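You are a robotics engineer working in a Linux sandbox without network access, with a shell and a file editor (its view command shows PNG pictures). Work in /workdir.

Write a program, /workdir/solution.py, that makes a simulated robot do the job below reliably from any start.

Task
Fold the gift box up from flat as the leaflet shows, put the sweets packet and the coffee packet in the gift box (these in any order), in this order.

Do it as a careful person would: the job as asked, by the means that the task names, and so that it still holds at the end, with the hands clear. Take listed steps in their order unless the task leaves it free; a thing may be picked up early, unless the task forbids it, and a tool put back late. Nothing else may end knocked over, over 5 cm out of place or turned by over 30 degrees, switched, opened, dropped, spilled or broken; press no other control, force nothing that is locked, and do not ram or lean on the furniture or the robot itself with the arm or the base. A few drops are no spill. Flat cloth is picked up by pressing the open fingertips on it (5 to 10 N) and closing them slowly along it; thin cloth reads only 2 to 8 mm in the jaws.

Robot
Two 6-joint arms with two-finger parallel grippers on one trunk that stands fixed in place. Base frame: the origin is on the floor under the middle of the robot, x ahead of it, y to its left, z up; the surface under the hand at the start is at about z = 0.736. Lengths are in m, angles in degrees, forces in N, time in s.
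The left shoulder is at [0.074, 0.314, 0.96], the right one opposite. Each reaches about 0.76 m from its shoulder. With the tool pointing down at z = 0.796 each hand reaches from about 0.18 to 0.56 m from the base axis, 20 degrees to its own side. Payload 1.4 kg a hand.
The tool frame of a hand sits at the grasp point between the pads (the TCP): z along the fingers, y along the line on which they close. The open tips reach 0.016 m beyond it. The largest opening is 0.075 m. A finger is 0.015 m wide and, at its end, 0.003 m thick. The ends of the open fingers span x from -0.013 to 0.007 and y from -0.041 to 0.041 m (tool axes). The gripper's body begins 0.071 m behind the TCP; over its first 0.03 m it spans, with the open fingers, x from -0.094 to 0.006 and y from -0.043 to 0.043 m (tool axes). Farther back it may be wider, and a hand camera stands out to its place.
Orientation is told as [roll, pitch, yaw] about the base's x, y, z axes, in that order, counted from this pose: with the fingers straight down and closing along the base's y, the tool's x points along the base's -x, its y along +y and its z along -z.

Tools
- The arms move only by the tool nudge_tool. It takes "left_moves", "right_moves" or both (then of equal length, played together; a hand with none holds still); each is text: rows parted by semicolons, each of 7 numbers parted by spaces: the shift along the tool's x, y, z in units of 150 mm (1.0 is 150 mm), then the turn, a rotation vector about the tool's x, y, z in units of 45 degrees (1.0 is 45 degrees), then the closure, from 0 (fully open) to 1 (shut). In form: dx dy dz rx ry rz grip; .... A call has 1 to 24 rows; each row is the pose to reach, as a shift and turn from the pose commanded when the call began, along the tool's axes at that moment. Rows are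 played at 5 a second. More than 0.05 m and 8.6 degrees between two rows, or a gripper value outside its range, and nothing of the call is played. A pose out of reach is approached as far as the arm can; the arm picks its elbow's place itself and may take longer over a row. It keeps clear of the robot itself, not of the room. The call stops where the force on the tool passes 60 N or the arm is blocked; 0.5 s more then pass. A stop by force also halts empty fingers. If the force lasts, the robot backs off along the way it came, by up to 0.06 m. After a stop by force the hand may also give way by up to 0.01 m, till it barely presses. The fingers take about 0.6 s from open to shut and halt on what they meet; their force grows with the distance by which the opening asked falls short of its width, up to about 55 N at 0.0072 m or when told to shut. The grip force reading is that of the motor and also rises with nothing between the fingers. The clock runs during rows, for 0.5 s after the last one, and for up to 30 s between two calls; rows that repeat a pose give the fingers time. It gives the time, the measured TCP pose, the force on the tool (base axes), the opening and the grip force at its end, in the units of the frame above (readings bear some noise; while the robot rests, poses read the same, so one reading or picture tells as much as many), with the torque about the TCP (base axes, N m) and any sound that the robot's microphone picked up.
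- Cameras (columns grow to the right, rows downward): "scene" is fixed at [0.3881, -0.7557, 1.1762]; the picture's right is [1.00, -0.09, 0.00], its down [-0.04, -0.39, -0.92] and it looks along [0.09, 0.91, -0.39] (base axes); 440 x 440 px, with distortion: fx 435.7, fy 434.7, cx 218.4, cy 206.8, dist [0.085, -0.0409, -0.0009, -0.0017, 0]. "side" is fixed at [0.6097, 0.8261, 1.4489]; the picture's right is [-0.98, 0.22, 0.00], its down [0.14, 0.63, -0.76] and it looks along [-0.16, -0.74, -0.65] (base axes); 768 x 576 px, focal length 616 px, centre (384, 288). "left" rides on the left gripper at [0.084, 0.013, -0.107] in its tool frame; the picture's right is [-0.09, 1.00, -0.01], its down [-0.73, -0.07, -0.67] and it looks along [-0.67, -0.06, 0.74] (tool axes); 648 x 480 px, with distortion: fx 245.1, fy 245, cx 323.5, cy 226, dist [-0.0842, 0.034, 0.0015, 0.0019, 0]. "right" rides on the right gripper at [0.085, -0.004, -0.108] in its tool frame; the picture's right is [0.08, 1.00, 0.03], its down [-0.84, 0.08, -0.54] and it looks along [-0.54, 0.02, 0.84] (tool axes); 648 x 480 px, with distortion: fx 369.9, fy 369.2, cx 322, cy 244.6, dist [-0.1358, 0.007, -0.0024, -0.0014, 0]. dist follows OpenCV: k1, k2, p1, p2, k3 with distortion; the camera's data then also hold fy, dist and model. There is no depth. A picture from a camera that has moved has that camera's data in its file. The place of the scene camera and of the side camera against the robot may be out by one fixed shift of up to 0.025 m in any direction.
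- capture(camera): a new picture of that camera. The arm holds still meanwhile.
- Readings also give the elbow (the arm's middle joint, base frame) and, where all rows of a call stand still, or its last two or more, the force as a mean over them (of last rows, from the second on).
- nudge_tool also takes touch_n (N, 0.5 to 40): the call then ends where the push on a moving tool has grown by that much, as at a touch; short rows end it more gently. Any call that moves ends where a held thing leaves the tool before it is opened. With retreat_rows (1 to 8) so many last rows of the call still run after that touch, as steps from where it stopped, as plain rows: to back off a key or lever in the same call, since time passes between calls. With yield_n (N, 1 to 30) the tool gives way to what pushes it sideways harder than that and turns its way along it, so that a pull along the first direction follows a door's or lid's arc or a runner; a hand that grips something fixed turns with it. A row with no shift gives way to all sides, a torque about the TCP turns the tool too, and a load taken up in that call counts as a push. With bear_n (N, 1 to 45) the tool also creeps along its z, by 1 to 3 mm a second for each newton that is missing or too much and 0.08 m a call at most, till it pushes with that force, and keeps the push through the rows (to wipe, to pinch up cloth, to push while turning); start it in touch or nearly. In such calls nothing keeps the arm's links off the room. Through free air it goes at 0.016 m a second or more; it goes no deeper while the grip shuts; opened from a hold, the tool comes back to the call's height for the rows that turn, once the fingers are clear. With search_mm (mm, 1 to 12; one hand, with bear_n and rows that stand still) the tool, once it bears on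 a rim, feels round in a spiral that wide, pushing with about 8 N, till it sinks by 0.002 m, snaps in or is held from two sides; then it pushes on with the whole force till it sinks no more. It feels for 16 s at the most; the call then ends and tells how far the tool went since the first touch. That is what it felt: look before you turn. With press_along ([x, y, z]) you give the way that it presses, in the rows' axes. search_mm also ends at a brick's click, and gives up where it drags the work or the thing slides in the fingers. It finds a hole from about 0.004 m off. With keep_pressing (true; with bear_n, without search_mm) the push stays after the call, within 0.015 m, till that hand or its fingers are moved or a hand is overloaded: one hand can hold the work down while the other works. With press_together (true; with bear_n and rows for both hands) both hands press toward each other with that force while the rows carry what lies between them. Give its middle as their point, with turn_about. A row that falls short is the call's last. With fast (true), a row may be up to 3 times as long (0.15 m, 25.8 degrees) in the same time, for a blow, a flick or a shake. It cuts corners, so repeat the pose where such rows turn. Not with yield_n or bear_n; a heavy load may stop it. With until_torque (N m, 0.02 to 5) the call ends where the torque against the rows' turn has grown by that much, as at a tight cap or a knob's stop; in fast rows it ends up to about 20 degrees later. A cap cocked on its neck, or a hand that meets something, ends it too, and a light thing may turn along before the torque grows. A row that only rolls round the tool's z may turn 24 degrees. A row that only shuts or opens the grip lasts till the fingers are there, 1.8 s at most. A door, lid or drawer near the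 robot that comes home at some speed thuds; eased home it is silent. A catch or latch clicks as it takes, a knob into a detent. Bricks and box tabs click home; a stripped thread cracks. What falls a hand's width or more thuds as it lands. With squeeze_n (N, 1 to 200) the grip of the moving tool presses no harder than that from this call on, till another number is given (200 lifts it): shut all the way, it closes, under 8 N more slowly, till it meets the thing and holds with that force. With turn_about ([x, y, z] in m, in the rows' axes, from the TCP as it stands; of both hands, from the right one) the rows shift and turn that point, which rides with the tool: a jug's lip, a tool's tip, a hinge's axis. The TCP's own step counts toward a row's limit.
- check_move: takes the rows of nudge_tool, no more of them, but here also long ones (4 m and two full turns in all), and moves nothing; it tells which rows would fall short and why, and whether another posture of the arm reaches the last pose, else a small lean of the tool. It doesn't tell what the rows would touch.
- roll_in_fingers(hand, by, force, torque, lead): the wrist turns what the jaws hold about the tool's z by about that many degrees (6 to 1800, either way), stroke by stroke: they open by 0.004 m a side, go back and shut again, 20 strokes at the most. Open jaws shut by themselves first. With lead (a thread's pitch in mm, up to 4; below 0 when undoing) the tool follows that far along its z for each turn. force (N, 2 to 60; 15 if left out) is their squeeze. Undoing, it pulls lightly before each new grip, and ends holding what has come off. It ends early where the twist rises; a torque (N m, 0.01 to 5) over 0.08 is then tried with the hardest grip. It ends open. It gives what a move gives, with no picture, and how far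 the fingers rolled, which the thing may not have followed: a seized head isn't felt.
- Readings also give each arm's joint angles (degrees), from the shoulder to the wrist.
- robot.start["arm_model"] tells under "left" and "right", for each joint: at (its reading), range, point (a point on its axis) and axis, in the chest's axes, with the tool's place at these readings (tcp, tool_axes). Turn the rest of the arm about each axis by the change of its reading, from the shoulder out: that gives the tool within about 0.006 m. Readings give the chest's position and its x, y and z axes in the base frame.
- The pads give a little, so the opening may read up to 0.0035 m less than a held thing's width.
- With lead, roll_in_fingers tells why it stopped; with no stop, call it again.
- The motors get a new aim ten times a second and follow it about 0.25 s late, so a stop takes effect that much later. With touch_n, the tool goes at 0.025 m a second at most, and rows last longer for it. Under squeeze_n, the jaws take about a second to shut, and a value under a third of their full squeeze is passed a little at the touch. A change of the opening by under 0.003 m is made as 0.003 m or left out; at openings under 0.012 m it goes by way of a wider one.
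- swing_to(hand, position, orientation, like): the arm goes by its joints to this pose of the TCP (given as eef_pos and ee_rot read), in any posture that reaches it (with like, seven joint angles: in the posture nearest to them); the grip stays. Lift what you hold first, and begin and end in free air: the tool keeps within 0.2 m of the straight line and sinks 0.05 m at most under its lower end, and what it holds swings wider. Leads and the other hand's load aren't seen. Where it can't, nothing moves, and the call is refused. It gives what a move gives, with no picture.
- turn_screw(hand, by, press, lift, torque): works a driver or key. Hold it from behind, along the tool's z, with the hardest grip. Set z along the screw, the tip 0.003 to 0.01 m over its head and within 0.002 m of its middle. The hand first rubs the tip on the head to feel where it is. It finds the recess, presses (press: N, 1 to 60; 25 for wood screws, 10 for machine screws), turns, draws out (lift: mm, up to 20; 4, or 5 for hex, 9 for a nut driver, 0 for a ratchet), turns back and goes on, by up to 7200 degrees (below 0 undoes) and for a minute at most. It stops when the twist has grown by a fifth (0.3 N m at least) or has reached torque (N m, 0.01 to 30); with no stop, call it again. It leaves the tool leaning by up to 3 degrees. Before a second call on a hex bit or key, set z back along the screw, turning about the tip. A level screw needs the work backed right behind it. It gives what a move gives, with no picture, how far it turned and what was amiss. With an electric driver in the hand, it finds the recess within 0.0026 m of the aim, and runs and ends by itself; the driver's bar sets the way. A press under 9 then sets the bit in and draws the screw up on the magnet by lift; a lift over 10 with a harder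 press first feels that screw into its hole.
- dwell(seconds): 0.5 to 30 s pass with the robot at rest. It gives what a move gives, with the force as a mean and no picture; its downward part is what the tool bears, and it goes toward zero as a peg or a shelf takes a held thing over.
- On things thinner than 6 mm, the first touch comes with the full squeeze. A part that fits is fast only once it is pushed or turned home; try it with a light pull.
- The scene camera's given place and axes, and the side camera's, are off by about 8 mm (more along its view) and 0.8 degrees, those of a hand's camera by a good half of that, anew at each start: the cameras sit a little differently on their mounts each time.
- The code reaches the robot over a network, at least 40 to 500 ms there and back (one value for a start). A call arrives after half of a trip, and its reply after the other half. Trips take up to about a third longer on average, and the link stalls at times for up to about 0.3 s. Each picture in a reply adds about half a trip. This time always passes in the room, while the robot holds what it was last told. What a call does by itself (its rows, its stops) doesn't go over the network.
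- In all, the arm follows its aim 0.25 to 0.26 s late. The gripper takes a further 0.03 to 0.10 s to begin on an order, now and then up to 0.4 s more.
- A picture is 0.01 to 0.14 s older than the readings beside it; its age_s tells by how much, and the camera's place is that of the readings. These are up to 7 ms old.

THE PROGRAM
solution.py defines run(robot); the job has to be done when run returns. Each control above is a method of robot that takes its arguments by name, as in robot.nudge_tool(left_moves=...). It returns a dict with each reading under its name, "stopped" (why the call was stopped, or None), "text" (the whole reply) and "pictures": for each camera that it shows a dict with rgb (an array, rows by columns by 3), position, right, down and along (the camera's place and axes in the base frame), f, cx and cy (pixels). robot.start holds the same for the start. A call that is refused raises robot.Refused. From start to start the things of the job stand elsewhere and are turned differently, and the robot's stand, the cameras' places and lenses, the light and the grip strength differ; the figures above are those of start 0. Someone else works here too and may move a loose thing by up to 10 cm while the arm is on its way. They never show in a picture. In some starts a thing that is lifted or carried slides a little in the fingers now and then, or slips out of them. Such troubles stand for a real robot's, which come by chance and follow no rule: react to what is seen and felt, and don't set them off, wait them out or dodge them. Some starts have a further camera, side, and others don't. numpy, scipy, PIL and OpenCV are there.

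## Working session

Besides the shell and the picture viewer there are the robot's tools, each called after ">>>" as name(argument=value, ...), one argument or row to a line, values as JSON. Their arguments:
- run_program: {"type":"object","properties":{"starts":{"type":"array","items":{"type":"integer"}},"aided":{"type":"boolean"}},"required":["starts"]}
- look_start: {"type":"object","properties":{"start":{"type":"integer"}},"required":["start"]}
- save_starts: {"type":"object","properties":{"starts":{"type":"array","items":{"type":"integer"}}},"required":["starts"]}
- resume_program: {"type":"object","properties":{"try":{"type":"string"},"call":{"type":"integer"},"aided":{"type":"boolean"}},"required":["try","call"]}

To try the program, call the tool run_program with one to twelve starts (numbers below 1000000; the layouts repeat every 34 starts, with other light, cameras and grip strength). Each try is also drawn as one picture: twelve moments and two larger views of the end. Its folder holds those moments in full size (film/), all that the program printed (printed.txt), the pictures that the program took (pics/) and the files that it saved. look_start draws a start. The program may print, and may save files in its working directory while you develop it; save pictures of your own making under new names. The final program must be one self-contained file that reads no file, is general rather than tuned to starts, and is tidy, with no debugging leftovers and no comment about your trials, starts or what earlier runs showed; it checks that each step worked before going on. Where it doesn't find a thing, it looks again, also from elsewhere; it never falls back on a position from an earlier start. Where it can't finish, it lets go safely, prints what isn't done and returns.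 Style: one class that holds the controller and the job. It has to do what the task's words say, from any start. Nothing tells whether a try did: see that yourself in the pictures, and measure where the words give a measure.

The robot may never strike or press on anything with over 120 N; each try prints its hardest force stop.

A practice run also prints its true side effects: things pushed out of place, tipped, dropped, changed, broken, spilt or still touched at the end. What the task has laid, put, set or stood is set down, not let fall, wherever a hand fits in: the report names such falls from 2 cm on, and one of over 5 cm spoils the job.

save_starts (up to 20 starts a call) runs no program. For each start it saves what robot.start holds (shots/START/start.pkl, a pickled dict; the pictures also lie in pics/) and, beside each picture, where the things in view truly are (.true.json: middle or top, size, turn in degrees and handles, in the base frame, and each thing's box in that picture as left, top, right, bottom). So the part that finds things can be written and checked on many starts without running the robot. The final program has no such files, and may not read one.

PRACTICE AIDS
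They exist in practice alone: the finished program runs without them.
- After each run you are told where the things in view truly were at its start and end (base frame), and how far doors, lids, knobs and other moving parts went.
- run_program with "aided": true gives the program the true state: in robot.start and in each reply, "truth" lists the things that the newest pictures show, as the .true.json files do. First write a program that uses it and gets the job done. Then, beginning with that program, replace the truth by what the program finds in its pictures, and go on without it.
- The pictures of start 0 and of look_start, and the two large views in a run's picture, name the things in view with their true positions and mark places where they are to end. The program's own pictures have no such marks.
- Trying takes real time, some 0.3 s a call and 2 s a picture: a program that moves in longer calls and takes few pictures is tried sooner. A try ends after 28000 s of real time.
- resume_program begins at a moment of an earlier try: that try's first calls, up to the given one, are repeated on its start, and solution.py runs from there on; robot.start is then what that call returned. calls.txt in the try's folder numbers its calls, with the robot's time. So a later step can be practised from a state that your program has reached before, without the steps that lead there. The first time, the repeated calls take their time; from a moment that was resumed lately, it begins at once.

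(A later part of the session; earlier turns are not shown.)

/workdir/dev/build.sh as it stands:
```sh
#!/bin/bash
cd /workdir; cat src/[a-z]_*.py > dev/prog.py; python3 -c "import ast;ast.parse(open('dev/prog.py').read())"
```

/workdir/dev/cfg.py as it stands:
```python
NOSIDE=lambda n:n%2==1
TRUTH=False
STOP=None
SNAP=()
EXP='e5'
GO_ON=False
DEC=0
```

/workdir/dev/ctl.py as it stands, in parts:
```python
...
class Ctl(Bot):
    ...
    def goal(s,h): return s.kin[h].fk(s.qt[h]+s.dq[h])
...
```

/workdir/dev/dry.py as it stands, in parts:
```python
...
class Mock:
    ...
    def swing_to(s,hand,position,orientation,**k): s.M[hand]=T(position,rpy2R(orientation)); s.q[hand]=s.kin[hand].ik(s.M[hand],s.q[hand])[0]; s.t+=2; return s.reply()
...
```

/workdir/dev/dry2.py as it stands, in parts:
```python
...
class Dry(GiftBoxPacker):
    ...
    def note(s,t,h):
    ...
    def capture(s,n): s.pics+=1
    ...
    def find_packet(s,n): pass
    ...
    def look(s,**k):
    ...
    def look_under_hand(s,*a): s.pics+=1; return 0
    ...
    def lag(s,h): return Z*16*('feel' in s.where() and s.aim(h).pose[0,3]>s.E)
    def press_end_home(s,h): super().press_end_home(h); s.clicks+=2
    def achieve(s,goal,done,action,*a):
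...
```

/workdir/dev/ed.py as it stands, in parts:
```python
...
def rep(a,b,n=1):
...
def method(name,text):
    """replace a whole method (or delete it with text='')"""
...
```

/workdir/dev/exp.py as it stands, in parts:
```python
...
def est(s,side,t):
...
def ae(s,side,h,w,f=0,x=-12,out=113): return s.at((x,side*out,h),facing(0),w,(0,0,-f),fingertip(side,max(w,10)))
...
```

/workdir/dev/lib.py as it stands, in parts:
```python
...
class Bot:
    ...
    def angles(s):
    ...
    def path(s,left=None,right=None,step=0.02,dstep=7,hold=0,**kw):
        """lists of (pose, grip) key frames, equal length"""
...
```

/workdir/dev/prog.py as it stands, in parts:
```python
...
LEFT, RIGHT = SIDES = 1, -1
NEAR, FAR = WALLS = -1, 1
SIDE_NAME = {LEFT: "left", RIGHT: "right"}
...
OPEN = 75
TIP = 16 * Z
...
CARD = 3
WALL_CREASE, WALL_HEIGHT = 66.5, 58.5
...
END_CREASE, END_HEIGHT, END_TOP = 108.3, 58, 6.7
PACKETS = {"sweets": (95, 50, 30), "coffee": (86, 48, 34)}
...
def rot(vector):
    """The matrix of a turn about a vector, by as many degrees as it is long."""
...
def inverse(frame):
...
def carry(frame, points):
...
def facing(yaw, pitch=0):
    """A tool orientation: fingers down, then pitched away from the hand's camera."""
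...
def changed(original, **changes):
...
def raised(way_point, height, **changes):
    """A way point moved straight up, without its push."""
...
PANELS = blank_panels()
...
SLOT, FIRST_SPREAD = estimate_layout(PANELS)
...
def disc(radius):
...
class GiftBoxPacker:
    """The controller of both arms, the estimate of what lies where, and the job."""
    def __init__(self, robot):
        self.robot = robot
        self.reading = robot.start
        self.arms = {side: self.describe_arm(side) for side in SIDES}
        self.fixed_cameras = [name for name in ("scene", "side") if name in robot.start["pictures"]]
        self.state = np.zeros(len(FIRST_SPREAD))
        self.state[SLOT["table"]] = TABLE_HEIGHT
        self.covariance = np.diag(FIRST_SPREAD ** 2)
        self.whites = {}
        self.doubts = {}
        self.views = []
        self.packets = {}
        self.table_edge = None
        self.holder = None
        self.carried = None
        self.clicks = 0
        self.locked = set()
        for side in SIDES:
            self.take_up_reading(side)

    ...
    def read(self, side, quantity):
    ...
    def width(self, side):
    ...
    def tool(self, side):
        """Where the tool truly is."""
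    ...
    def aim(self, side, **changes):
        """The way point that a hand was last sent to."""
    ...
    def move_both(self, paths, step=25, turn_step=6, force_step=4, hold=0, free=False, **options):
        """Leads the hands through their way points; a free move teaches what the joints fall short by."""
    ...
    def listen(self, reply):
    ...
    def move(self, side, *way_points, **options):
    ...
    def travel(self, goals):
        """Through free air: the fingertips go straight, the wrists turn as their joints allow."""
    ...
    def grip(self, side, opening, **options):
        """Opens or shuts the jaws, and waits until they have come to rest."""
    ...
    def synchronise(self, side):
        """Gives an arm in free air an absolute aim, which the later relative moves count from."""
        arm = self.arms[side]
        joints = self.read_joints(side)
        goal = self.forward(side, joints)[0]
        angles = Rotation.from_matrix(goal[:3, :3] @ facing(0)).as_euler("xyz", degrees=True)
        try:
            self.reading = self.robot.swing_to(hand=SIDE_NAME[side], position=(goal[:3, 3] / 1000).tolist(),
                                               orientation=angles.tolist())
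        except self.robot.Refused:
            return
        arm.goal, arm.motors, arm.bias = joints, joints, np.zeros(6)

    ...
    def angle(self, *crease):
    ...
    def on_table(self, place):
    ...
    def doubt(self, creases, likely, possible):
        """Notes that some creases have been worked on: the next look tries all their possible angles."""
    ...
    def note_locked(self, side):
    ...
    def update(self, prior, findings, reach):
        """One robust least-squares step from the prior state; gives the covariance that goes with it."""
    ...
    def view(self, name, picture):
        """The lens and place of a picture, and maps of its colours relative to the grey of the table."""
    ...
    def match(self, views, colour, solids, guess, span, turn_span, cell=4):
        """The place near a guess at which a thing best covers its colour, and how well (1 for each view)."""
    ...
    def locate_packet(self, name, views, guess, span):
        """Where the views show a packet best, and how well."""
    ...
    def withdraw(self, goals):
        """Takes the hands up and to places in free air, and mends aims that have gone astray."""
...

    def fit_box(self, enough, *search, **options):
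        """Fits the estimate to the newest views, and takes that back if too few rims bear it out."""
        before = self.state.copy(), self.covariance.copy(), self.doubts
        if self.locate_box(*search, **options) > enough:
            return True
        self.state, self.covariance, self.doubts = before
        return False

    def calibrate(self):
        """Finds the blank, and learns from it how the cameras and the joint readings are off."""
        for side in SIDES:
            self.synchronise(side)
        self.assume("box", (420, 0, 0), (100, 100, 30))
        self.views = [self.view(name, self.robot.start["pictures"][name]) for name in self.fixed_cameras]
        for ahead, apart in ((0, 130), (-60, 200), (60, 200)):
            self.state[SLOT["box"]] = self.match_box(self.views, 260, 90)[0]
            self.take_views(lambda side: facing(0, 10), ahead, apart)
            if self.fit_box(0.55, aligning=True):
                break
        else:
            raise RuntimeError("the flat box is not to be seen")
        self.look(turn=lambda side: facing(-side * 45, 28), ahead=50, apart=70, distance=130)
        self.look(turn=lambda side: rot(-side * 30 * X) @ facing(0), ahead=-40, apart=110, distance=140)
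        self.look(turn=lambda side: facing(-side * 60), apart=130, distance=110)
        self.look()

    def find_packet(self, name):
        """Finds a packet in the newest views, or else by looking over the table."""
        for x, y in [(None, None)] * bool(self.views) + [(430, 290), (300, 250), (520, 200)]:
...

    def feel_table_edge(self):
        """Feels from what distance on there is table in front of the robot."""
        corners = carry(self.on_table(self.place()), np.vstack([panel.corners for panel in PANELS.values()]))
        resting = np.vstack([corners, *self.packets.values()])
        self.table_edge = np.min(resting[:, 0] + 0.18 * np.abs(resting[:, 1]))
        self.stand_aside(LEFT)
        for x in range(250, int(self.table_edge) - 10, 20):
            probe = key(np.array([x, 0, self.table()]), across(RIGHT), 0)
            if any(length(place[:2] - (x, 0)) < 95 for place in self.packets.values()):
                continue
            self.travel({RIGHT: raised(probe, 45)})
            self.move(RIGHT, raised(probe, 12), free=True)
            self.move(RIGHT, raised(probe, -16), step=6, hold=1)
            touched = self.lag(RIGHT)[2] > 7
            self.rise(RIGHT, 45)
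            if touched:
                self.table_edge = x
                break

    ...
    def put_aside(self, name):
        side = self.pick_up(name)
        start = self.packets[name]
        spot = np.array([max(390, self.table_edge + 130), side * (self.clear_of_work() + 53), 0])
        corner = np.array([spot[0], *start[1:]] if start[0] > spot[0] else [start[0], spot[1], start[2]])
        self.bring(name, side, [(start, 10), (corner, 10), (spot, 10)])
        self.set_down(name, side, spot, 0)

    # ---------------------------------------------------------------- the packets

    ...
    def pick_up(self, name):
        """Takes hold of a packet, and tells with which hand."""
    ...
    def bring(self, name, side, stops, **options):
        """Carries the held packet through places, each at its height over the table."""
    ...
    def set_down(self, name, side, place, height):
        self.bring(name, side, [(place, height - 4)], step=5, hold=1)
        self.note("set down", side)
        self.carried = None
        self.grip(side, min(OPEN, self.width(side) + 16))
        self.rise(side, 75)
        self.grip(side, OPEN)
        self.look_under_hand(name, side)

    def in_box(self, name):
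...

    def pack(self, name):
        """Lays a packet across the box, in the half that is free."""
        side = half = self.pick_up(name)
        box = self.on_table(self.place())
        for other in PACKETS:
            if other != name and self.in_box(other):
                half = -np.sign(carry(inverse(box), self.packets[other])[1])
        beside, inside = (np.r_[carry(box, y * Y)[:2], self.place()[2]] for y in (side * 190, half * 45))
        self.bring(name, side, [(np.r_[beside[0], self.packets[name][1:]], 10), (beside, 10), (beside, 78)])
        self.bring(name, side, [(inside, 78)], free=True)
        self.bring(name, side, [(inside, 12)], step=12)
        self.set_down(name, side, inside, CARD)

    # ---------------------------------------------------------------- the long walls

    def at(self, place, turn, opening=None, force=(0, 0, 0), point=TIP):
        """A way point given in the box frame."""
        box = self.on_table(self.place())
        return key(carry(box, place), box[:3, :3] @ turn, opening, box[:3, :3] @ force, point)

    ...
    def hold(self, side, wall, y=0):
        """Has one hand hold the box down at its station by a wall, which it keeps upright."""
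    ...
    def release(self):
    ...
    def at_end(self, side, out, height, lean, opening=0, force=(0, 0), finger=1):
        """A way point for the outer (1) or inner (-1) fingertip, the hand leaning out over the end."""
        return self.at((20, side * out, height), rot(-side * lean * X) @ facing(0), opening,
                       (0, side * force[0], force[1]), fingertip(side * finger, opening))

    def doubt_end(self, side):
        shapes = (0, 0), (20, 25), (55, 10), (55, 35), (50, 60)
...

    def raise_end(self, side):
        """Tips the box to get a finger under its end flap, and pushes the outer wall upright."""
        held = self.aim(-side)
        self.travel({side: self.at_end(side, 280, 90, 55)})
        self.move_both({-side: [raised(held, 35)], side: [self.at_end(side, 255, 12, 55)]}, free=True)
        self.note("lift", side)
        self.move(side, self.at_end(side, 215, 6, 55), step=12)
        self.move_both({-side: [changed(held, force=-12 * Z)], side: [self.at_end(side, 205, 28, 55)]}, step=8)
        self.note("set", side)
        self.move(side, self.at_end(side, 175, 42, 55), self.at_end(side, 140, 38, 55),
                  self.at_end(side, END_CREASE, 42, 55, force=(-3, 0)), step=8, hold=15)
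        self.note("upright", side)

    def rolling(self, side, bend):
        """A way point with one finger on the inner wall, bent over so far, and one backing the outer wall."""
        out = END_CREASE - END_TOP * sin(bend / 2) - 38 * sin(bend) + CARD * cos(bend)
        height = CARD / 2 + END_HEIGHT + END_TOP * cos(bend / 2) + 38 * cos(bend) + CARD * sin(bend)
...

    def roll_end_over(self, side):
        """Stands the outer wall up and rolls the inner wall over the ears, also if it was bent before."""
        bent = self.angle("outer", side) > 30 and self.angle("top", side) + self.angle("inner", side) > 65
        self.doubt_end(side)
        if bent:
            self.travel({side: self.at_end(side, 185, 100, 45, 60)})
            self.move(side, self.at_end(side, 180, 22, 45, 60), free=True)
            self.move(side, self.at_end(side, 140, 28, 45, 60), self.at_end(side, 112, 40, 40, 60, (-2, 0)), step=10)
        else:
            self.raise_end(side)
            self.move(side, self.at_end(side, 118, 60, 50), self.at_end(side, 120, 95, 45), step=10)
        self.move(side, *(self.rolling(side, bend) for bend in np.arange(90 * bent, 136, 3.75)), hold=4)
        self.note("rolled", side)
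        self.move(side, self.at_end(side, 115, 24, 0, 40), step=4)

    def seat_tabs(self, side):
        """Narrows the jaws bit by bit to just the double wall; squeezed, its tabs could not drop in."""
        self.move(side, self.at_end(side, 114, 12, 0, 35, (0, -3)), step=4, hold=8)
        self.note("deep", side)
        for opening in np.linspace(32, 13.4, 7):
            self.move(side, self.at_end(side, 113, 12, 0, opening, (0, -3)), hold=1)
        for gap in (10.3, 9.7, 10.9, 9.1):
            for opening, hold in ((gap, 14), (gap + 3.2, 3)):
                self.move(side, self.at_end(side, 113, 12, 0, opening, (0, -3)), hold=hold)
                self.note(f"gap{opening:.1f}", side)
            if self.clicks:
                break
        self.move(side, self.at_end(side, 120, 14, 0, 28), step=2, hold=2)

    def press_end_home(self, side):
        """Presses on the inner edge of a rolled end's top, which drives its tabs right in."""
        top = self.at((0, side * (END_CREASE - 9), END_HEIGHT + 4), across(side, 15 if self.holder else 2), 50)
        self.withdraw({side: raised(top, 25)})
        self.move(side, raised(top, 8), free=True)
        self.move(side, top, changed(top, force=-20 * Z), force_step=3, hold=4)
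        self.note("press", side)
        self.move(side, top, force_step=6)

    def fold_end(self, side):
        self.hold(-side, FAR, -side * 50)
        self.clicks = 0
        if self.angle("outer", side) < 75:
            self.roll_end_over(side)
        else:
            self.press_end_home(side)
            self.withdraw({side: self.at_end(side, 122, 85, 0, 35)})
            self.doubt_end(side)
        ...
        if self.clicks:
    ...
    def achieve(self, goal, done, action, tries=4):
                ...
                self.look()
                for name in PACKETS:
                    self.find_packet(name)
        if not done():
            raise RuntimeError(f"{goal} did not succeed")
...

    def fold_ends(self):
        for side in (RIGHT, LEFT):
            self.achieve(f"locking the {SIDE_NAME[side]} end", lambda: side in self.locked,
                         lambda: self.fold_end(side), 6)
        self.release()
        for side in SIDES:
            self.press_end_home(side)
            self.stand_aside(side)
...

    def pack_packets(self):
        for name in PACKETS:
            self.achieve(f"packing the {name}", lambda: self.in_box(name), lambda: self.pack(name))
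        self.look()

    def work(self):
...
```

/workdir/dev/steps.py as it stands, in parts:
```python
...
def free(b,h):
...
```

```bash
cd /workdir && cat runs/054_start5/log.txt | cut -c1-330
```

```text
resumed 476.2 476.2
cams ['scene']
sq3 88.2/73.2/152.7 z22 w33.8 g0 F-1; 1.4s w18.9 0.7s w13.9
sq5 87.8/65.4/151.1 z25 w33.8 g1 F1; 1.4s w18.6 0.7s w13.3
sq7 87.9/64.3/152.3 z24 w34.4 g0 F1; 1.3s w17.0 0.8s w14.3
rows8 89.5/70.9/175.0 z16 w14.3 g0 F-4; down 90.0/69.6/180.0 z13 w8.7 g44 F8; push 90.0/69.7/180.1 z11 w8.7 g44 F18;
rows8 89.8/67.4/177.3 z14 w14.9 g1 F-6; down 90.0/68.4/180.0 z10 w8.7 g28 F7; push 90.0/68.4/180.0 z8 w8.7 g28 F12;
rows14 89.9/66.5/177.6 z16 w13.9 g1 F-6; down 90.0/68.8/179.8 z5 w10.5 g1 F6; push 90.0/68.8/179.8 z3 w10.5 g1 F13;
```

```bash
cd /workdir && cat >> dev/exp.py <<'EOF'
def e6(s,side=RIGHT):
    s.clicks=0
    s.move(side, ae(s,side,24,40,out=115), step=4)
    s.move(side, ae(s,side,22,34,-2),hold=3,squeeze_n=200); o=[est(s,side,f'start')]
    t=s.reading['time']; s.move(side, s.aim(side,opening=0),squeeze_n=6); s.log(*o,f"{s.reading['time']-t:.1f}s w{s.width(side):.1f}")
    for w0,sq in ((18,6),(15,6),(22,6),(18,4),(18,12),(15,3)):
        s.move(side, s.aim(side,opening=w0,force=0*Z),ae(s,side,30,w0,-4),hold=2,squeeze_n=200)
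        o=[est(s,side,f'w{w0} sq{sq}')]
        s.move(side, *(ae(s,side,h,0,f) for h,f in np.linspace((28,5),(8,12),6)),squeeze_n=sq,force_step=10); o.append(est(s,side,'down'))
        s.move(side, ae(s,side,5,0,22)); o.append(est(s,side,'push'))
        s.log(*o)
        if s.clicks: break
EOF
sed -i "s/^EXP=.*/EXP='e6'/" dev/cfg.py
```

```text
(no output)
```

>>> resume_program(
  try="052_start5",
  call=286,
  aided=true,
)

```text
start 5: the program ran to its end; ended at 517 s after 21 calls; force stops 0; side effects: giftbox front is still touched; giftbox left side is still touched; giftbox left inner is still touched; picture: runs/055_start5/film.png
truly, at the start (base frame, m): gift box middle [0.516, -0.186, 0.737], turned 104.0 degrees; sweets packet middle [0.505, 0.144, 0.75], turned -60.0 degrees; gift box inside top [0.512, -0.187, 0.739], turned 104.0 degrees; coffee packet middle [0.339, -0.445, 0.754], turned -178.0 degrees; gift box back wall middle [0.423, -0.209, 0.737], turned to 0.0 degrees (shut 90.0, open 0.0); gift box left back ear middle [0.457, -0.339, 0.737], turned to 0.0 degrees (shut 90.0, open 0.0); gift box right back ear middle [0.392, -0.078, 0.737], turned to 0.0 degrees (shut 90.0, open 0.0); gift box left outer wall middle [0.55, -0.319, 0.737], turned to 0.0 degrees (shut 90.0, open 0.0); gift box left wall top middle [0.557, -0.35, 0.737], turned to 0.0 degrees (shut 90.0, open 0.0); gift box right outer wall middle [0.482, -0.052, 0.737], turned to 0.0 degrees (shut 90.0, open 0.0); gift box left inner wall middle [0.565, -0.381, 0.737], turned to 0.0 degrees (shut 90.0, open 0.0); gift box right wall top middle [0.474, -0.021, 0.737], turned to 0.0 degrees (shut 90.0, open 0.0); gift box right inner wall middle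 [0.467, 0.01, 0.737], turned to 0.0 degrees (shut 90.0, open 0.0); gift box front wall middle [0.609, -0.162, 0.737], turned to 0.0 degrees (shut 90.0, open 0.0); gift box left front ear middle [0.64, -0.293, 0.737], turned to 0.0 degrees (shut 90.0, open 0.0); gift box right front ear middle [0.574, -0.032, 0.737], turned to 0.0 degrees (shut 90.0, open 0.0)
truly, at the end (base frame, m): gift box middle [0.442, 0.053, 0.737], turned 90.0 degrees; sweets packet middle [0.514, 0.437, 0.75], turned 0.0 degrees; gift box inside top [0.438, 0.053, 0.739], turned 90.0 degrees; coffee packet middle [0.339, -0.445, 0.754], turned -178.0 degrees; gift box left inner wall middle [0.442, -0.049, 0.768], turned to 101.3 degrees (shut 90.0, open 0.0); gift box left wall top middle [0.442, -0.052, 0.796], turned to 79.0 degrees (shut 90.0, open 0.0); gift box left outer wall middle [0.442, -0.055, 0.767], turned to 89.7 degrees (shut 90.0, open 0.0); gift box left back ear middle [0.403, -0.052, 0.768], turned to 89.6 degrees (shut 90.0, open 0.0); gift box left front ear middle [0.481, -0.052, 0.767], turned to 89.6 degrees (shut 90.0, open 0.0); gift box right front ear middle [0.48, 0.159, 0.767], turned to 88.0 degrees (shut 90.0, open 0.0); gift box front wall middle [0.51, 0.053, 0.767], turned to 86.2 degrees (shut 90.0, open 0.0); gift box right outer wall middle [0.441, 0.191, 0.738], turned to 0.8 degrees (shut 90.0, open 0.0); gift box right back ear middle [0.402, 0.162, 0.768], turned to 83.2 degrees (shut 90.0, open 0.0); gift box back wall middle [0.372, 0.053, 0.767], turned to 84.1 degrees (shut 90.0, open 0.0); gift box right wall top middle [0.441, 0.223, 0.738], turned to -0.0 degrees (shut 90.0, open 0.0); gift box right inner wall middle [0.441, 0.255, 0.739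], turned to -0.0 degrees (shut 90.0, open 0.0)
truly, parts that move: gift box back wall turns from 90 (shut) to 0 (open) degrees: 0 at the start, 0 to 84.2 on the way, 84.1 at the end; gift box left back ear turns from 90 (shut) to 0 (open) degrees: 0 at the start, 0 to 89.6 on the way, 89.6 at the end; gift box right back ear turns from 90 (shut) to 0 (open) degrees: 0 at the start, 0 to 83.2 on the way, 83.2 at the end; gift box left outer wall turns from 90 (shut) to 0 (open) degrees: 0 at the start, 0 to 89.9 on the way, 89.7 at the end; gift box left wall top turns from 90 (shut) to 0 (open) degrees: 0 at the start, 0 to 79 on the way, 79 at the end; gift box right outer wall turns from 90 (shut) to 0 (open) degrees: 0 at the start, 0 to 0.8 on the way, 0.8 at the end; gift box left inner wall turns from 90 (shut) to 0 (open) degrees: 0 at the start, 0 to 108.2 on the way, 101.3 at the end; gift box right wall top turns from 90 (shut) to 0 (open) degrees: 0 at the start, 0 to 0 on the way, -0 at the end
```

```bash
cd /workdir && cat runs/055_start5/log.txt | cut -c1-330
```

```text
resumed 476.2 476.2
cams ['scene']
start 88.2/73.2/152.7 z23 w33.8 g1 F-2; 1.6s w17.0
w18 sq6 89.1/69.8/168.8 z26 w18.0 g2 F-5; down 89.9/72.5/180.1 z18 w9.0 g27 F17; push 89.8/72.6/180.1 z15 w9.0 g29 F28;
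w15 sq6 89.8/70.8/179.0 z35 w16.1 g1 F-3; down 89.8/74.2/180.2 z23 w9.9 g9 F19; push 89.7/76.5/180.2 z1 w9.6 g8 F23;
w22 sq6 89.7/75.0/179.1 z34 w22.3 g0 F-3; down 89.8/74.7/180.3 z12 w9.0 g25 F15; push 89.8/74.7/180.2 z9 w9.0 g25 F26;
w18 sq4 89.7/73.2/179.0 z38 w18.3 g0 F-3; down 89.7/78.8/180.3 z4 w9.9 g5 F12; push 89.7/78.8/180.3 z1 w9.9 g5 F23;
w18 sq12 89.7/75.2/179.1 z38 w17.7 g0 F-3; down 89.7/76.5/180.2 z30 w9.0 g28 F23; push 89.7/76.6/180.3 z23 w9.0 g28 F31;
w15 sq3 89.7/75.4/179.1 z39 w16.1 g0 F-3; down 89.7/79.0/180.3 z28 w9.0 g25 F22; push 89.7/79.0/180.3 z22 w9.0 g25 F30;
```

```bash
cd /workdir && ls dev; cat > dev/pk.py <<'EOF'
"""pk.py RUN N...: show packet looks"""
import sys,pickle; sys.path.insert(0,'/workdir/dev')
from prog import *
def load(run,n):
    D=pickle.load(open(f'/workdir/runs/{run}/look{n:03d}.pkl','rb')); s=GiftBoxPacker.__new__(GiftBoxPacker); s.__dict__.update(D['snap']); V=[]
    for name,pic,arm in D['pics']:
        pic={**pic,'rgb':cv2.imdecode(pic['rgb'],-1)}; v=s.view(name,pic); v.rgb=pic['rgb']; V.append(v)
    return s,V,D
if __name__=='__main__':
    T=[]
    for a in sys.argv[1:]:
        run,n=a.split(':'); s,V,D=load(run,int(n)); name,args=D['args']; p,sc=s.locate_packet(name,V,*args); print(a,name,p.round(),round(sc/len(V),2))
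        for v in V:
            im=v.rgb.copy(); m=np.uint8(v.colours[name]>0.5); im[cv2.morphologyEx(m,cv2.MORPH_GRADIENT,disc(1))>0]=(255,255,0); T.append(cv2.resize(im,(432,320)))
    T+=[T[0]*0]*(-len(T)%3); cv2.imwrite('/workdir/tmp/m.png',np.vstack([np.hstack(T[i:i+3]) for i in range(0,len(T),3)])[...,::-1])
EOF
python3 dev/pk.py 052_start19:51 052_start19:53 052_start19:55 052_start19:52
```

```text
__pycache__
build.sh
calexp.py
cfg.py
coll.npy
coll.py
ctl.py
devrun.py
dry.py
dry2.py
ed.py
exp.py
l.sh
lab.py
last.sh
lib.py
prog.py
res.py
show.py
sol_dev.py
sol_old_steps.py
sol_steps.py
steps.py
steps_040.py
steps_a.py
sum.py
vis.py
052_start19:51 sweets [428.  38.  -2.] 0.69
052_start19:53 coffee [416. -51.  -2.] 0.55
052_start19:55 coffee [413. -42. -32.] 0.12
052_start19:52 coffee [ 478. -405.   -3.] 0.77
```

View /workdir/tmp/m.png

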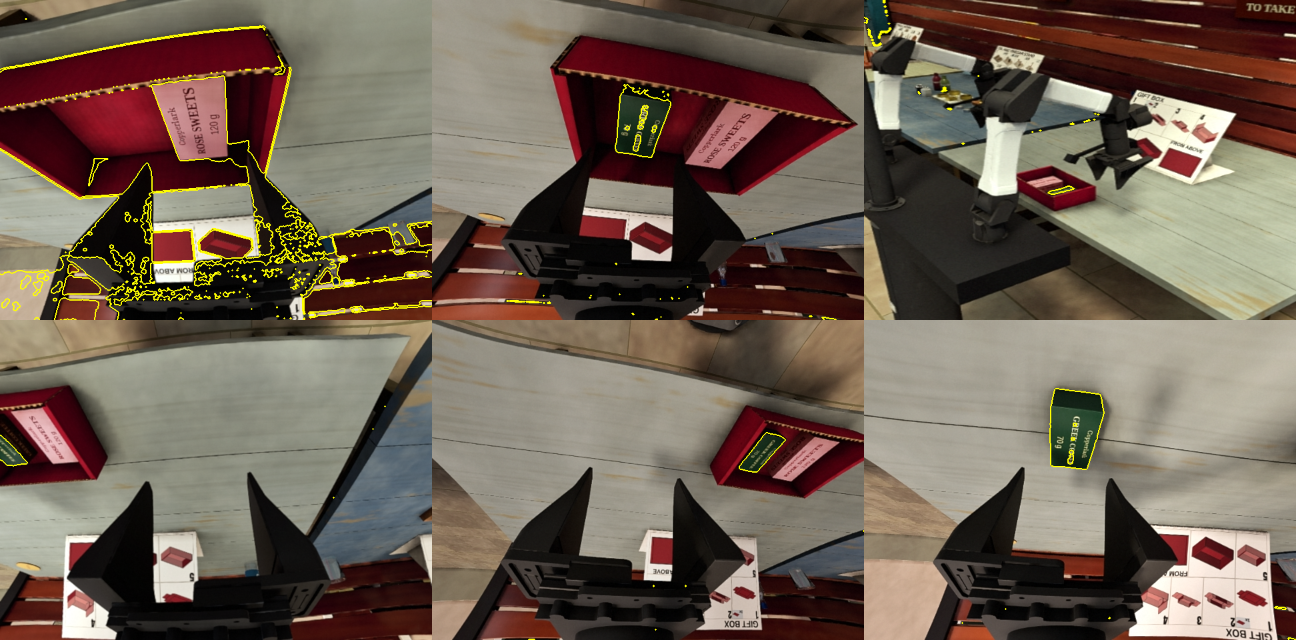

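```bash
cd /workdir && cat > tmp/e.py <<'EOF'
import sys; sys.path.insert(0,'dev')
from ed import *
rep("return self.at((20, side * out, height), rot(-side * lean * X) @ facing(0), opening,",
    "return self.at((lean / 2 - 10, side * out, height), rot(-side * lean * X) @ facing(0), opening,")
rep('''        self.holder = None
        self.carried = None
''','''        self.holder = None
        self.anchor = None
        self.carried = None
        self.packed = set()
''')
rep('''            self.reading = self.robot.swing_to(hand=SIDE_NAME[side], position=(goal[:3, 3] / 1000).tolist(),
                                               orientation=angles.tolist())''','''            self.reading = self.listen(self.robot.swing_to(
                hand=SIDE_NAME[side], position=(goal[:3, 3] / 1000).tolist(), orientation=angles.tolist()))''')
method("doubt_end",'''
    def begin_on_end(self, side):
        """Notes that an end is being worked on, and where the box lies from the hand that holds it."""
        shapes = (0, 0), (20, 25), (55, 10), (55, 35), (50, 60)
        self.doubt([(part, side) for part in ("outer", "top", "inner")], (90, 75, 103),
                   [(outer, *shape) for outer in range(0, 71, 5) for shape in shapes] + [(85, 75, 103), (90, 75, 103)])
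        self.anchor = (self.place() - carry(self.tool(-side), TIP))[:2]

    def work_on_end(self, side, *way_points, **options):
        """Moves the hand at an end; the soft arm that holds the box tells how far the box gave way."""
        self.move(side, *way_points, **options)
        self.state[SLOT["box"][:2]] = self.anchor + carry(self.tool(-side), TIP)[:2]
''')
method("raise_end",'''
    def raise_end(self, side):
        """Tips the box to get a finger under its end flap, and pushes the outer wall upright."""
        held = self.aim(-side, force=-12 * Z)
        self.travel({side: self.at_end(side, 280, 90, 55)})
        self.move_both({-side: [raised(held, 35)], side: [self.at_end(side, 255, 12, 55)]}, free=True)
        self.note("lift", side)
        self.move(side, self.at_end(side, 215, 6, 55), step=12)
        self.move_both({-side: [held], side: [self.at_end(side, 205, 28, 55)]}, step=8)
        self.work_on_end(side, self.at_end(side, 175, 42, 55), self.at_end(side, 140, 38, 55), step=8)
        self.note("set", side)
        self.move_both({-side: [changed(held, force=held.force + 2 * side * Y)],
                        side: [self.at_end(side, END_CREASE, 42, 55, force=(-3, 0))]}, step=8)
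        self.work_on_end(side, self.aim(side), hold=12)
        self.note("upright", side)
''')
method("roll_end_over",'''
    def roll_end_over(self, side):
        """Stands the outer wall up and rolls the inner wall over the ears, also if it was bent before."""
        self.hold(-side, FAR, -side * 50)
        bent = self.angle("outer", side) > 30 and self.angle("top", side) + self.angle("inner", side) > 65
        self.begin_on_end(side)
        if bent:
            self.travel({side: self.at_end(side, 185, 100, 45, 60)})
            self.move(side, self.at_end(side, 180, 22, 45, 60), free=True)
            ahead = self.at_end(side, 140, 28, 45, 60), self.at_end(side, 112, 40, 40, 60, (-2, 0))
        else:
            self.raise_end(side)
            ahead = self.at_end(side, 118, 60, 50), self.at_end(side, 120, 95, 45)
        self.work_on_end(side, *ahead, step=10)
        self.note("ahead", side)
        self.work_on_end(side, *(self.rolling(side, bend) for bend in np.arange(90 * bent, 136, 3.75)), hold=4)
        self.note("rolled", side)
        self.work_on_end(side, self.at_end(side, 115, 20, 0, 38), step=4, hold=6)
        self.note("deep", side)
        self.seat_tabs(side)
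''')
method("seat_tabs",'''
    def seat_tabs(self, side):
        """Shuts the jaws slowly while they stroke down the double wall, so that its tabs catch in their slots."""
        for opening in (18, 16, 20):
            if not self.clicks:
                self.move(side, self.at_end(side, 105 + opening / 2, 16, 0, opening),
                          self.at_end(side, 105 + opening / 2, 28, 0, opening, (0, 3)), hold=2, squeeze_n=200)
                self.note("top", side)
                stroke = *np.linspace((28, 5), (8, 12), 6), (6, 20)
                self.move(side, *(self.at_end(side, 110, height, 0, 9.3, (0, -push)) for height, push in stroke),
                          force_step=9, hold=1, squeeze_n=6)
                self.note("stroke", side)
        self.move(side, self.at_end(side, 118, 14, 0, 26), step=3, hold=2, squeeze_n=200)
        self.look()
''')
method("press_end_home",'''
    def press_end_home(self, side):
        """Presses on a rolled end's top, the fingertips staggered across its inner edge, until the tabs click."""
        top = self.at((0, side * (END_CREASE - 6), END_HEIGHT + 4), facing(side * 35), 11)
        self.withdraw({side: raised(top, 25)})
        self.move(side, raised(top, 8), free=True)
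        self.move(side, top, changed(top, force=-26 * Z), force_step=3, hold=10)
        self.note("press", side)
        landed = -self.lag(side)[2] > -20
        self.move(side, top, force_step=6)
        if landed and self.clicks:
            self.note_locked(side)
        else:
            self.begin_on_end(side)
        self.look()
''')
method("fold_end",'''
    def stays_rolled(self, side):
        return self.clicks or self.angle("outer", side) > 75

    def lock_end(self, side):
        self.achieve(f"rolling the {SIDE_NAME[side]} end over", lambda: self.stays_rolled(side),
                     lambda: self.roll_end_over(side), 6)
        self.hold(-side, FAR, -side * 50)
        self.press_end_home(side)
        if self.stays_rolled(side) and not self.clicks:
            self.withdraw({side: self.at_end(side, 122, 85, 0, 35)})
            self.begin_on_end(side)
            self.move(side, self.at_end(side, 120, 20, 0, 35), step=8)
            self.seat_tabs(side)
''')
method("fold_ends",'''
    def fold_ends(self):
        for side in (RIGHT, LEFT):
            self.clicks = 0
            self.achieve(f"locking the {SIDE_NAME[side]} end", lambda: side in self.locked, lambda: self.lock_end(side))
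        self.release()
''')
rep("landed = -self.lag(side)[2] > -20","landed = self.lag(side)[2] < 20")
# packets
rep('''        self.grip(side, OPEN)
        self.look_under_hand(name, side)
''','''        self.grip(side, OPEN)
''')
rep('''        self.set_down(name, side, spot, 0)
''','''        self.set_down(name, side, spot, 0)
        self.look_under_hand(name, side)
''')
method("in_box","")
method("pack",'''
    def pack(self, name):
        """Lays a packet across the box, in the half that is free."""
        side = half = self.pick_up(name)
        for other in self.packed:
            half = -np.sign(carry(inverse(self.on_table(self.place())), self.packets[other])[1])

        def along_box(y):
            return np.r_[carry(self.on_table(self.place()), y * Y)[:2], self.place()[2]]

        self.glance()
        beside = along_box(side * 190)
        self.bring(name, side, [(np.r_[beside[0], self.packets[name][1:]], 10), (beside, 10), (beside, 78)])
        self.bring(name, side, [(along_box(half * 45), 78)], free=True)
        self.glance()
        self.bring(name, side, [(along_box(half * 45), 78), (along_box(half * 45), 12)], step=12)
        self.set_down(name, side, along_box(half * 45), CARD)
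        self.look_round()
''')
rep('''    def fit_box(self''','''    def glance(self):
        """Checks, with the hands where they are, that the box still stands in its place."""
        self.views = [self.capture(name) for name in (*self.fixed_cameras, *SIDES)]
        self.fit_box(0.55)

    def fit_box(self''')
rep('''    def feel_table_edge(self''','''    def seen_in_box(self, name):
        """Tells whether the hands' newest views show the top of a packet inside the folded box."""
        if len(self.locked) < 2:
            return False
        top = np.array(list(product((-0.5, 0.5), (-0.5, 0.5), [1]))) * PACKETS[name] + CARD * Z
        place, score = self.match([view for view in self.views if view.name in SIDES], name, [top],
                                  self.place(), 90, 90, cell=2)
        x, y, _ = carry(inverse(self.on_table(self.place())), place)
        self.note(f"inbox {name} {score:.2f} {x:.0f} {y:.0f}", LEFT)
        if score < 0.5 or abs(x) > WALL_CREASE - 15 or abs(y) > END_CREASE - 20:
            return False
        self.packets[name] = place
        return True

    def look_round(self):
        """Brings the box and both packets up to date."""
        self.look()
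        self.packed = set(filter(self.seen_in_box, PACKETS))
        for name in PACKETS:
            if name not in self.packed:
                self.find_packet(name)

    def feel_table_edge(self''')
rep('''                self.look()
                for name in PACKETS:
                    self.find_packet(name)
''','''                self.look_round()
''')
rep('''        for name in PACKETS:
            self.find_packet(name)
        self.feel_table_edge()''','''        self.look_round()
        self.feel_table_edge()''')
rep('''apart=130, distance=110)
        self.look()
''','''apart=130, distance=110)
''')
method("pack_packets",'''
    def pack_packets(self):
        self.achieve("packing the packets", lambda: len(self.packed) == len(PACKETS),
                     lambda: self.pack(next(name for name in PACKETS if name not in self.packed)), 10)
''')
EOF
python3 tmp/e.py; sed -i "s/^EXP=.*/EXP=None/" dev/cfg.py; dev/build.sh; grep -n "lag(" src/*.py; cat dev/dry2.py
```

```text
src/b_arms.py:119:    def lag(self, side):
src/d_setup.py:18:            if length(self.lag(side)) > 13:
src/d_setup.py:124:            touched = self.lag(RIGHT)[2] > 7
src/d_setup.py:140:        self.move(side, key(end - self.lag(side), turn), key(end + 10 * unit(start - end) + 20 * Z, turn))
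src/d_setup.py:234:        if self.lag(side)[2] > 6:
src/e_fold.py:280:        landed = self.lag(side)[2] < 20
"""kinematic dry run with faked perception: dry2.py STARTS..."""
import sys,json,pickle,traceback; sys.path.insert(0,'/workdir/dev')
import coll, prog
from prog import *
def truth(n):
    o={}
    for c in('scene','side'):
        for t in json.load(open(f'/workdir/shots/{n}/pics/000_{c}.true.json'))['things']: o[t['name']]=t
    return o
class Dry(GiftBoxPacker):
    def __init__(s,n,edge):
        S=pickle.load(open(f'/workdir/shots/{n}/start.pkl','rb')); s.T=truth(n); s.E=edge; s.q=None; s.msg={}; s.rows=0; s.calls=0; s.pics=0; s.acts=[]
        super().__init__(SimpleNamespace(start=S)); s.q={h:s.arms[h].goal for h in SIDES}
        s.packets={k:np.r_[np.array(s.T[k+' packet']['centre'][:2])*1e3,s.T[k+' packet']['yaw']] for k in PACKETS}
    def where(s): return '/'.join(f.name for f in traceback.extract_stack() if f.filename.endswith('prog.py') and f.name not in('work','achieve','<lambda>','move','move_both','<dictcomp>'))[-45:]
    def warn(s,k,v): k=(k,s.where()); s.msg[k]=max(s.msg.get(k,-99),round(v))
    def read_joints(s,h): return super().read_joints(h) if s.q is None else s.q[h]
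    def synchronise(s,h): pass
    def note(s,t,h):
        if t[-4:] in('True','alse'): s.acts.append(SIDE_NAME[h][0].upper()+t.replace('False','').replace(' ','').replace('True','!'))
    def capture(s,n): s.pics+=1
    def match_box(s,*a): g=s.T['gift box']; return np.r_[np.array(g['centre'][:2])*1e3,g['yaw']%180-90],1
    def locate_box(s,*a,**k): s.doubts={}; return 1
    def find_packet(s,n): pass
    def pull_nearer(s,n,h): super().pull_nearer(n,h); p=s.arms[h].points[0][:2]; s.packets[n][:2]=p+unit(s.packets[n][:2]-p)*440; s.acts.append('pull')
    def drag(s,h,a,b,press=0): super().drag(h,a,b,press); s.to=b[:2] if press else None; s.acts+=['drag']*bool(press)
    def look(s,**k):
        if getattr(s,'to',None) is not None: s.state[:2]=s.to; s.to=None
        super().look(**k)
    def look_under_hand(s,*a): s.pics+=1; return 0
    def width(s,h): w=s.where(); return 70 if 'break' in w else 3 if 'hold' in w or 'wedge' in w else 48
    def lag(s,h): return Z*16*('feel' in s.where() and s.aim(h).pose[0,3]>s.E)
    def press_end_home(s,h): super().press_end_home(h); s.clicks+=2
    def achieve(s,goal,done,action,*a):
        def act():
            if goal[:3]!='rai': s.acts.append(goal[:3])
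            action()
        super().achieve(goal,done,act,*a)
    def plan(s,h,wps):
        arm,o=super().plan(h,wps); d=length(np.concatenate(difference(s.forward(h,arm.goal)[0],wps[-1].pose)))
        if d>2: s.warn('miss'+SIDE_NAME[h][0],d)
        return arm,o
    def play(s,orders,options):
        n=len(next(iter(orders.values()))); s.rows+=n; s.calls+=1+n//24; op={h:s.arms[h].opening for h in SIDES}
        for i in list(range(1,n,2))+[n-1]:
            for h in orders: s.q[h]=s.backward(h,orders[h][i].pose,s.q[h],0)[0]; op[h]=orders[h][i].opening
            S={}
            for h in SIDES:
                M=s.forward(h,s.q[h])[0]; cz=carry(M,[88,0,-110])[2]-s.table()
                if cz<55 and not s.arms[h].force.any(): s.warn('camlow',-cz)
                M[:3,3]/=1e3; S[SIDE_NAME[h]]=(M,1-op[h]/75,s.q[h]*RAD)
            g=coll.gap(S)*1e3
            if g<15: s.warn('gap',-g)
        for h in orders: s.q[h]=s.arms[h].goal
if __name__=='__main__':
    full=sys.argv[1]=='full'
    for a in sys.argv[2:]:
        n,_,e=a.partition(':'); b=Dry(int(n),float(e or (360 if n=='0' else 240))); prog.print=lambda *a:b.warn(a[0][-60:],0)
        try: b.work() if full else (b.prepare(),b.make_room(),b.raise_walls())
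        except RuntimeError as e: print('   FAIL',e)
        print(a,'E',round(b.table_edge),*(('rows',b.rows,'calls',b.calls,'pics',b.pics) if full else ()),' '.join(b.acts))
        for k,v in b.msg.items(): print('     ',*k,abs(v) if k[0][0]=='m' else -v)
```

```bash
cd /workdir && grep -H "^edge" runs/04[1-9]*/log.txt runs/05*/log.txt | cut -c1-50; sed -n 45,85p runs/052_start19/calls.txt | cut -c1-100 | grep -v capture | head -30
```

```text
runs/041_start4/log.txt:edge 272 offsets [-0.6 -0.
runs/044_start24/log.txt:edge 198 offsets [ 0.6 -0
runs/044_start4/log.txt:edge 273 offsets [-0.4  0.
runs/048_start0/log.txt:edge 395 offsets [-0.6 -0.
runs/048_start19/log.txt:edge 348 offsets [-0.3  0
runs/048_start24/log.txt:edge 198 offsets [ 0.6 -0
runs/048_start5/log.txt:edge 370 offsets [ 0.  -0.
runs/052_start0/log.txt:edge 395 offsets [-0.6 -0.
runs/052_start19/log.txt:edge 348 offsets [-0.3  0
runs/052_start31/log.txt:edge 223 offsets [ 1.2 -0
runs/052_start5/log.txt:edge 370 offsets [ 0.  -0.
45 59.2 s nudge_tool
46 63.0 s nudge_tool
47 65.8 s nudge_tool
49 67.9 s nudge_tool
50 68.7 s nudge_tool
51 70.2 s nudge_tool
52 71.2 s nudge_tool
53 73.0 s nudge_tool
54 74.2 s nudge_tool
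55 78.2 s nudge_tool
56 79.6 s nudge_tool
57 80.8 s nudge_tool
58 82.2 s nudge_tool
59 83.4 s nudge_tool
61 87.6 s nudge_tool
62 90.5 s nudge_tool
63 92.7 s nudge_tool
64 98.1 s nudge_tool
65 99.5 s nudge_tool
66 100.7 s nudge_tool
67 101.8 s nudge_tool
68 105.9 s nudge_tool
72 110.8 s nudge_tool
73 112.6 s nudge_tool
74 115.4 s nudge_tool
76 117.5 s nudge_tool
77 118.3 s nudge_tool
78 119.9 s nudge_tool
79 120.9 s nudge_tool
80 122.0 s nudge_tool
```

```bash
cd /workdir && cat > tmp/e.py <<'EOF'
import sys; sys.path.insert(0,'dev')
from ed import *
method("feel_table_edge",'''
    def note_table_edge(self):
        """The table reaches at least as near to the robot as the things that lie on it."""
        corners = carry(self.on_table(self.place()), np.vstack([panel.corners for panel in PANELS.values()]))
        resting = np.vstack([corners, *self.packets.values()])
        self.table_edge = np.min(resting[:, 0] + 0.18 * np.abs(resting[:, 1]))
''')
rep("self.feel_table_edge()","self.note_table_edge()")
rep("if self.lag(side)[2] > 6:","self.note('lowered', side)\n        if self.lag(side)[2] < -7:")
EOF
python3 tmp/e.py; dev/build.sh; sed -i 's/feel_table_edge/note_table_edge/g' dev/devrun.py
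python3 - <<'EOF'
s=open('/workdir/dev/dry2.py').read()
s=s.replace("    def find_packet(s,n): pass\n","    def find_packet(s,n): pass\n    def seen_in_box(s,n): return len(s.locked)==2 and abs(s.packets[n][1])<100\n")
open('/workdir/dev/dry2.py','w').write(s)
EOF
timeout 500 python3 dev/dry2.py full 0 31 2>&1 | tail -20 | cut -c1-250
```

```text
0 E 396 rows 2408 calls 277 pics 151 put put drag Lfar90 Lfar-112 Lnear234 Lnear28 cre fol fol fol fol loc rol loc loc rol loc pac pac
      missr raise_walls/push_wall_over/hold/travel 5
      missr raise_walls/push_wall_over/hold 3
      missl fold_ears/fold_ear/hold/travel 5
      The box is folded and both packets are in it.  0
31 E 231 rows 2344 calls 265 pics 145 put pull Rnear220! Rnear19 Rfar90 Rfar-111 cre fol fol fol fol loc rol loc loc rol loc pac pac
      The box is folded and both packets are in it.  0
```

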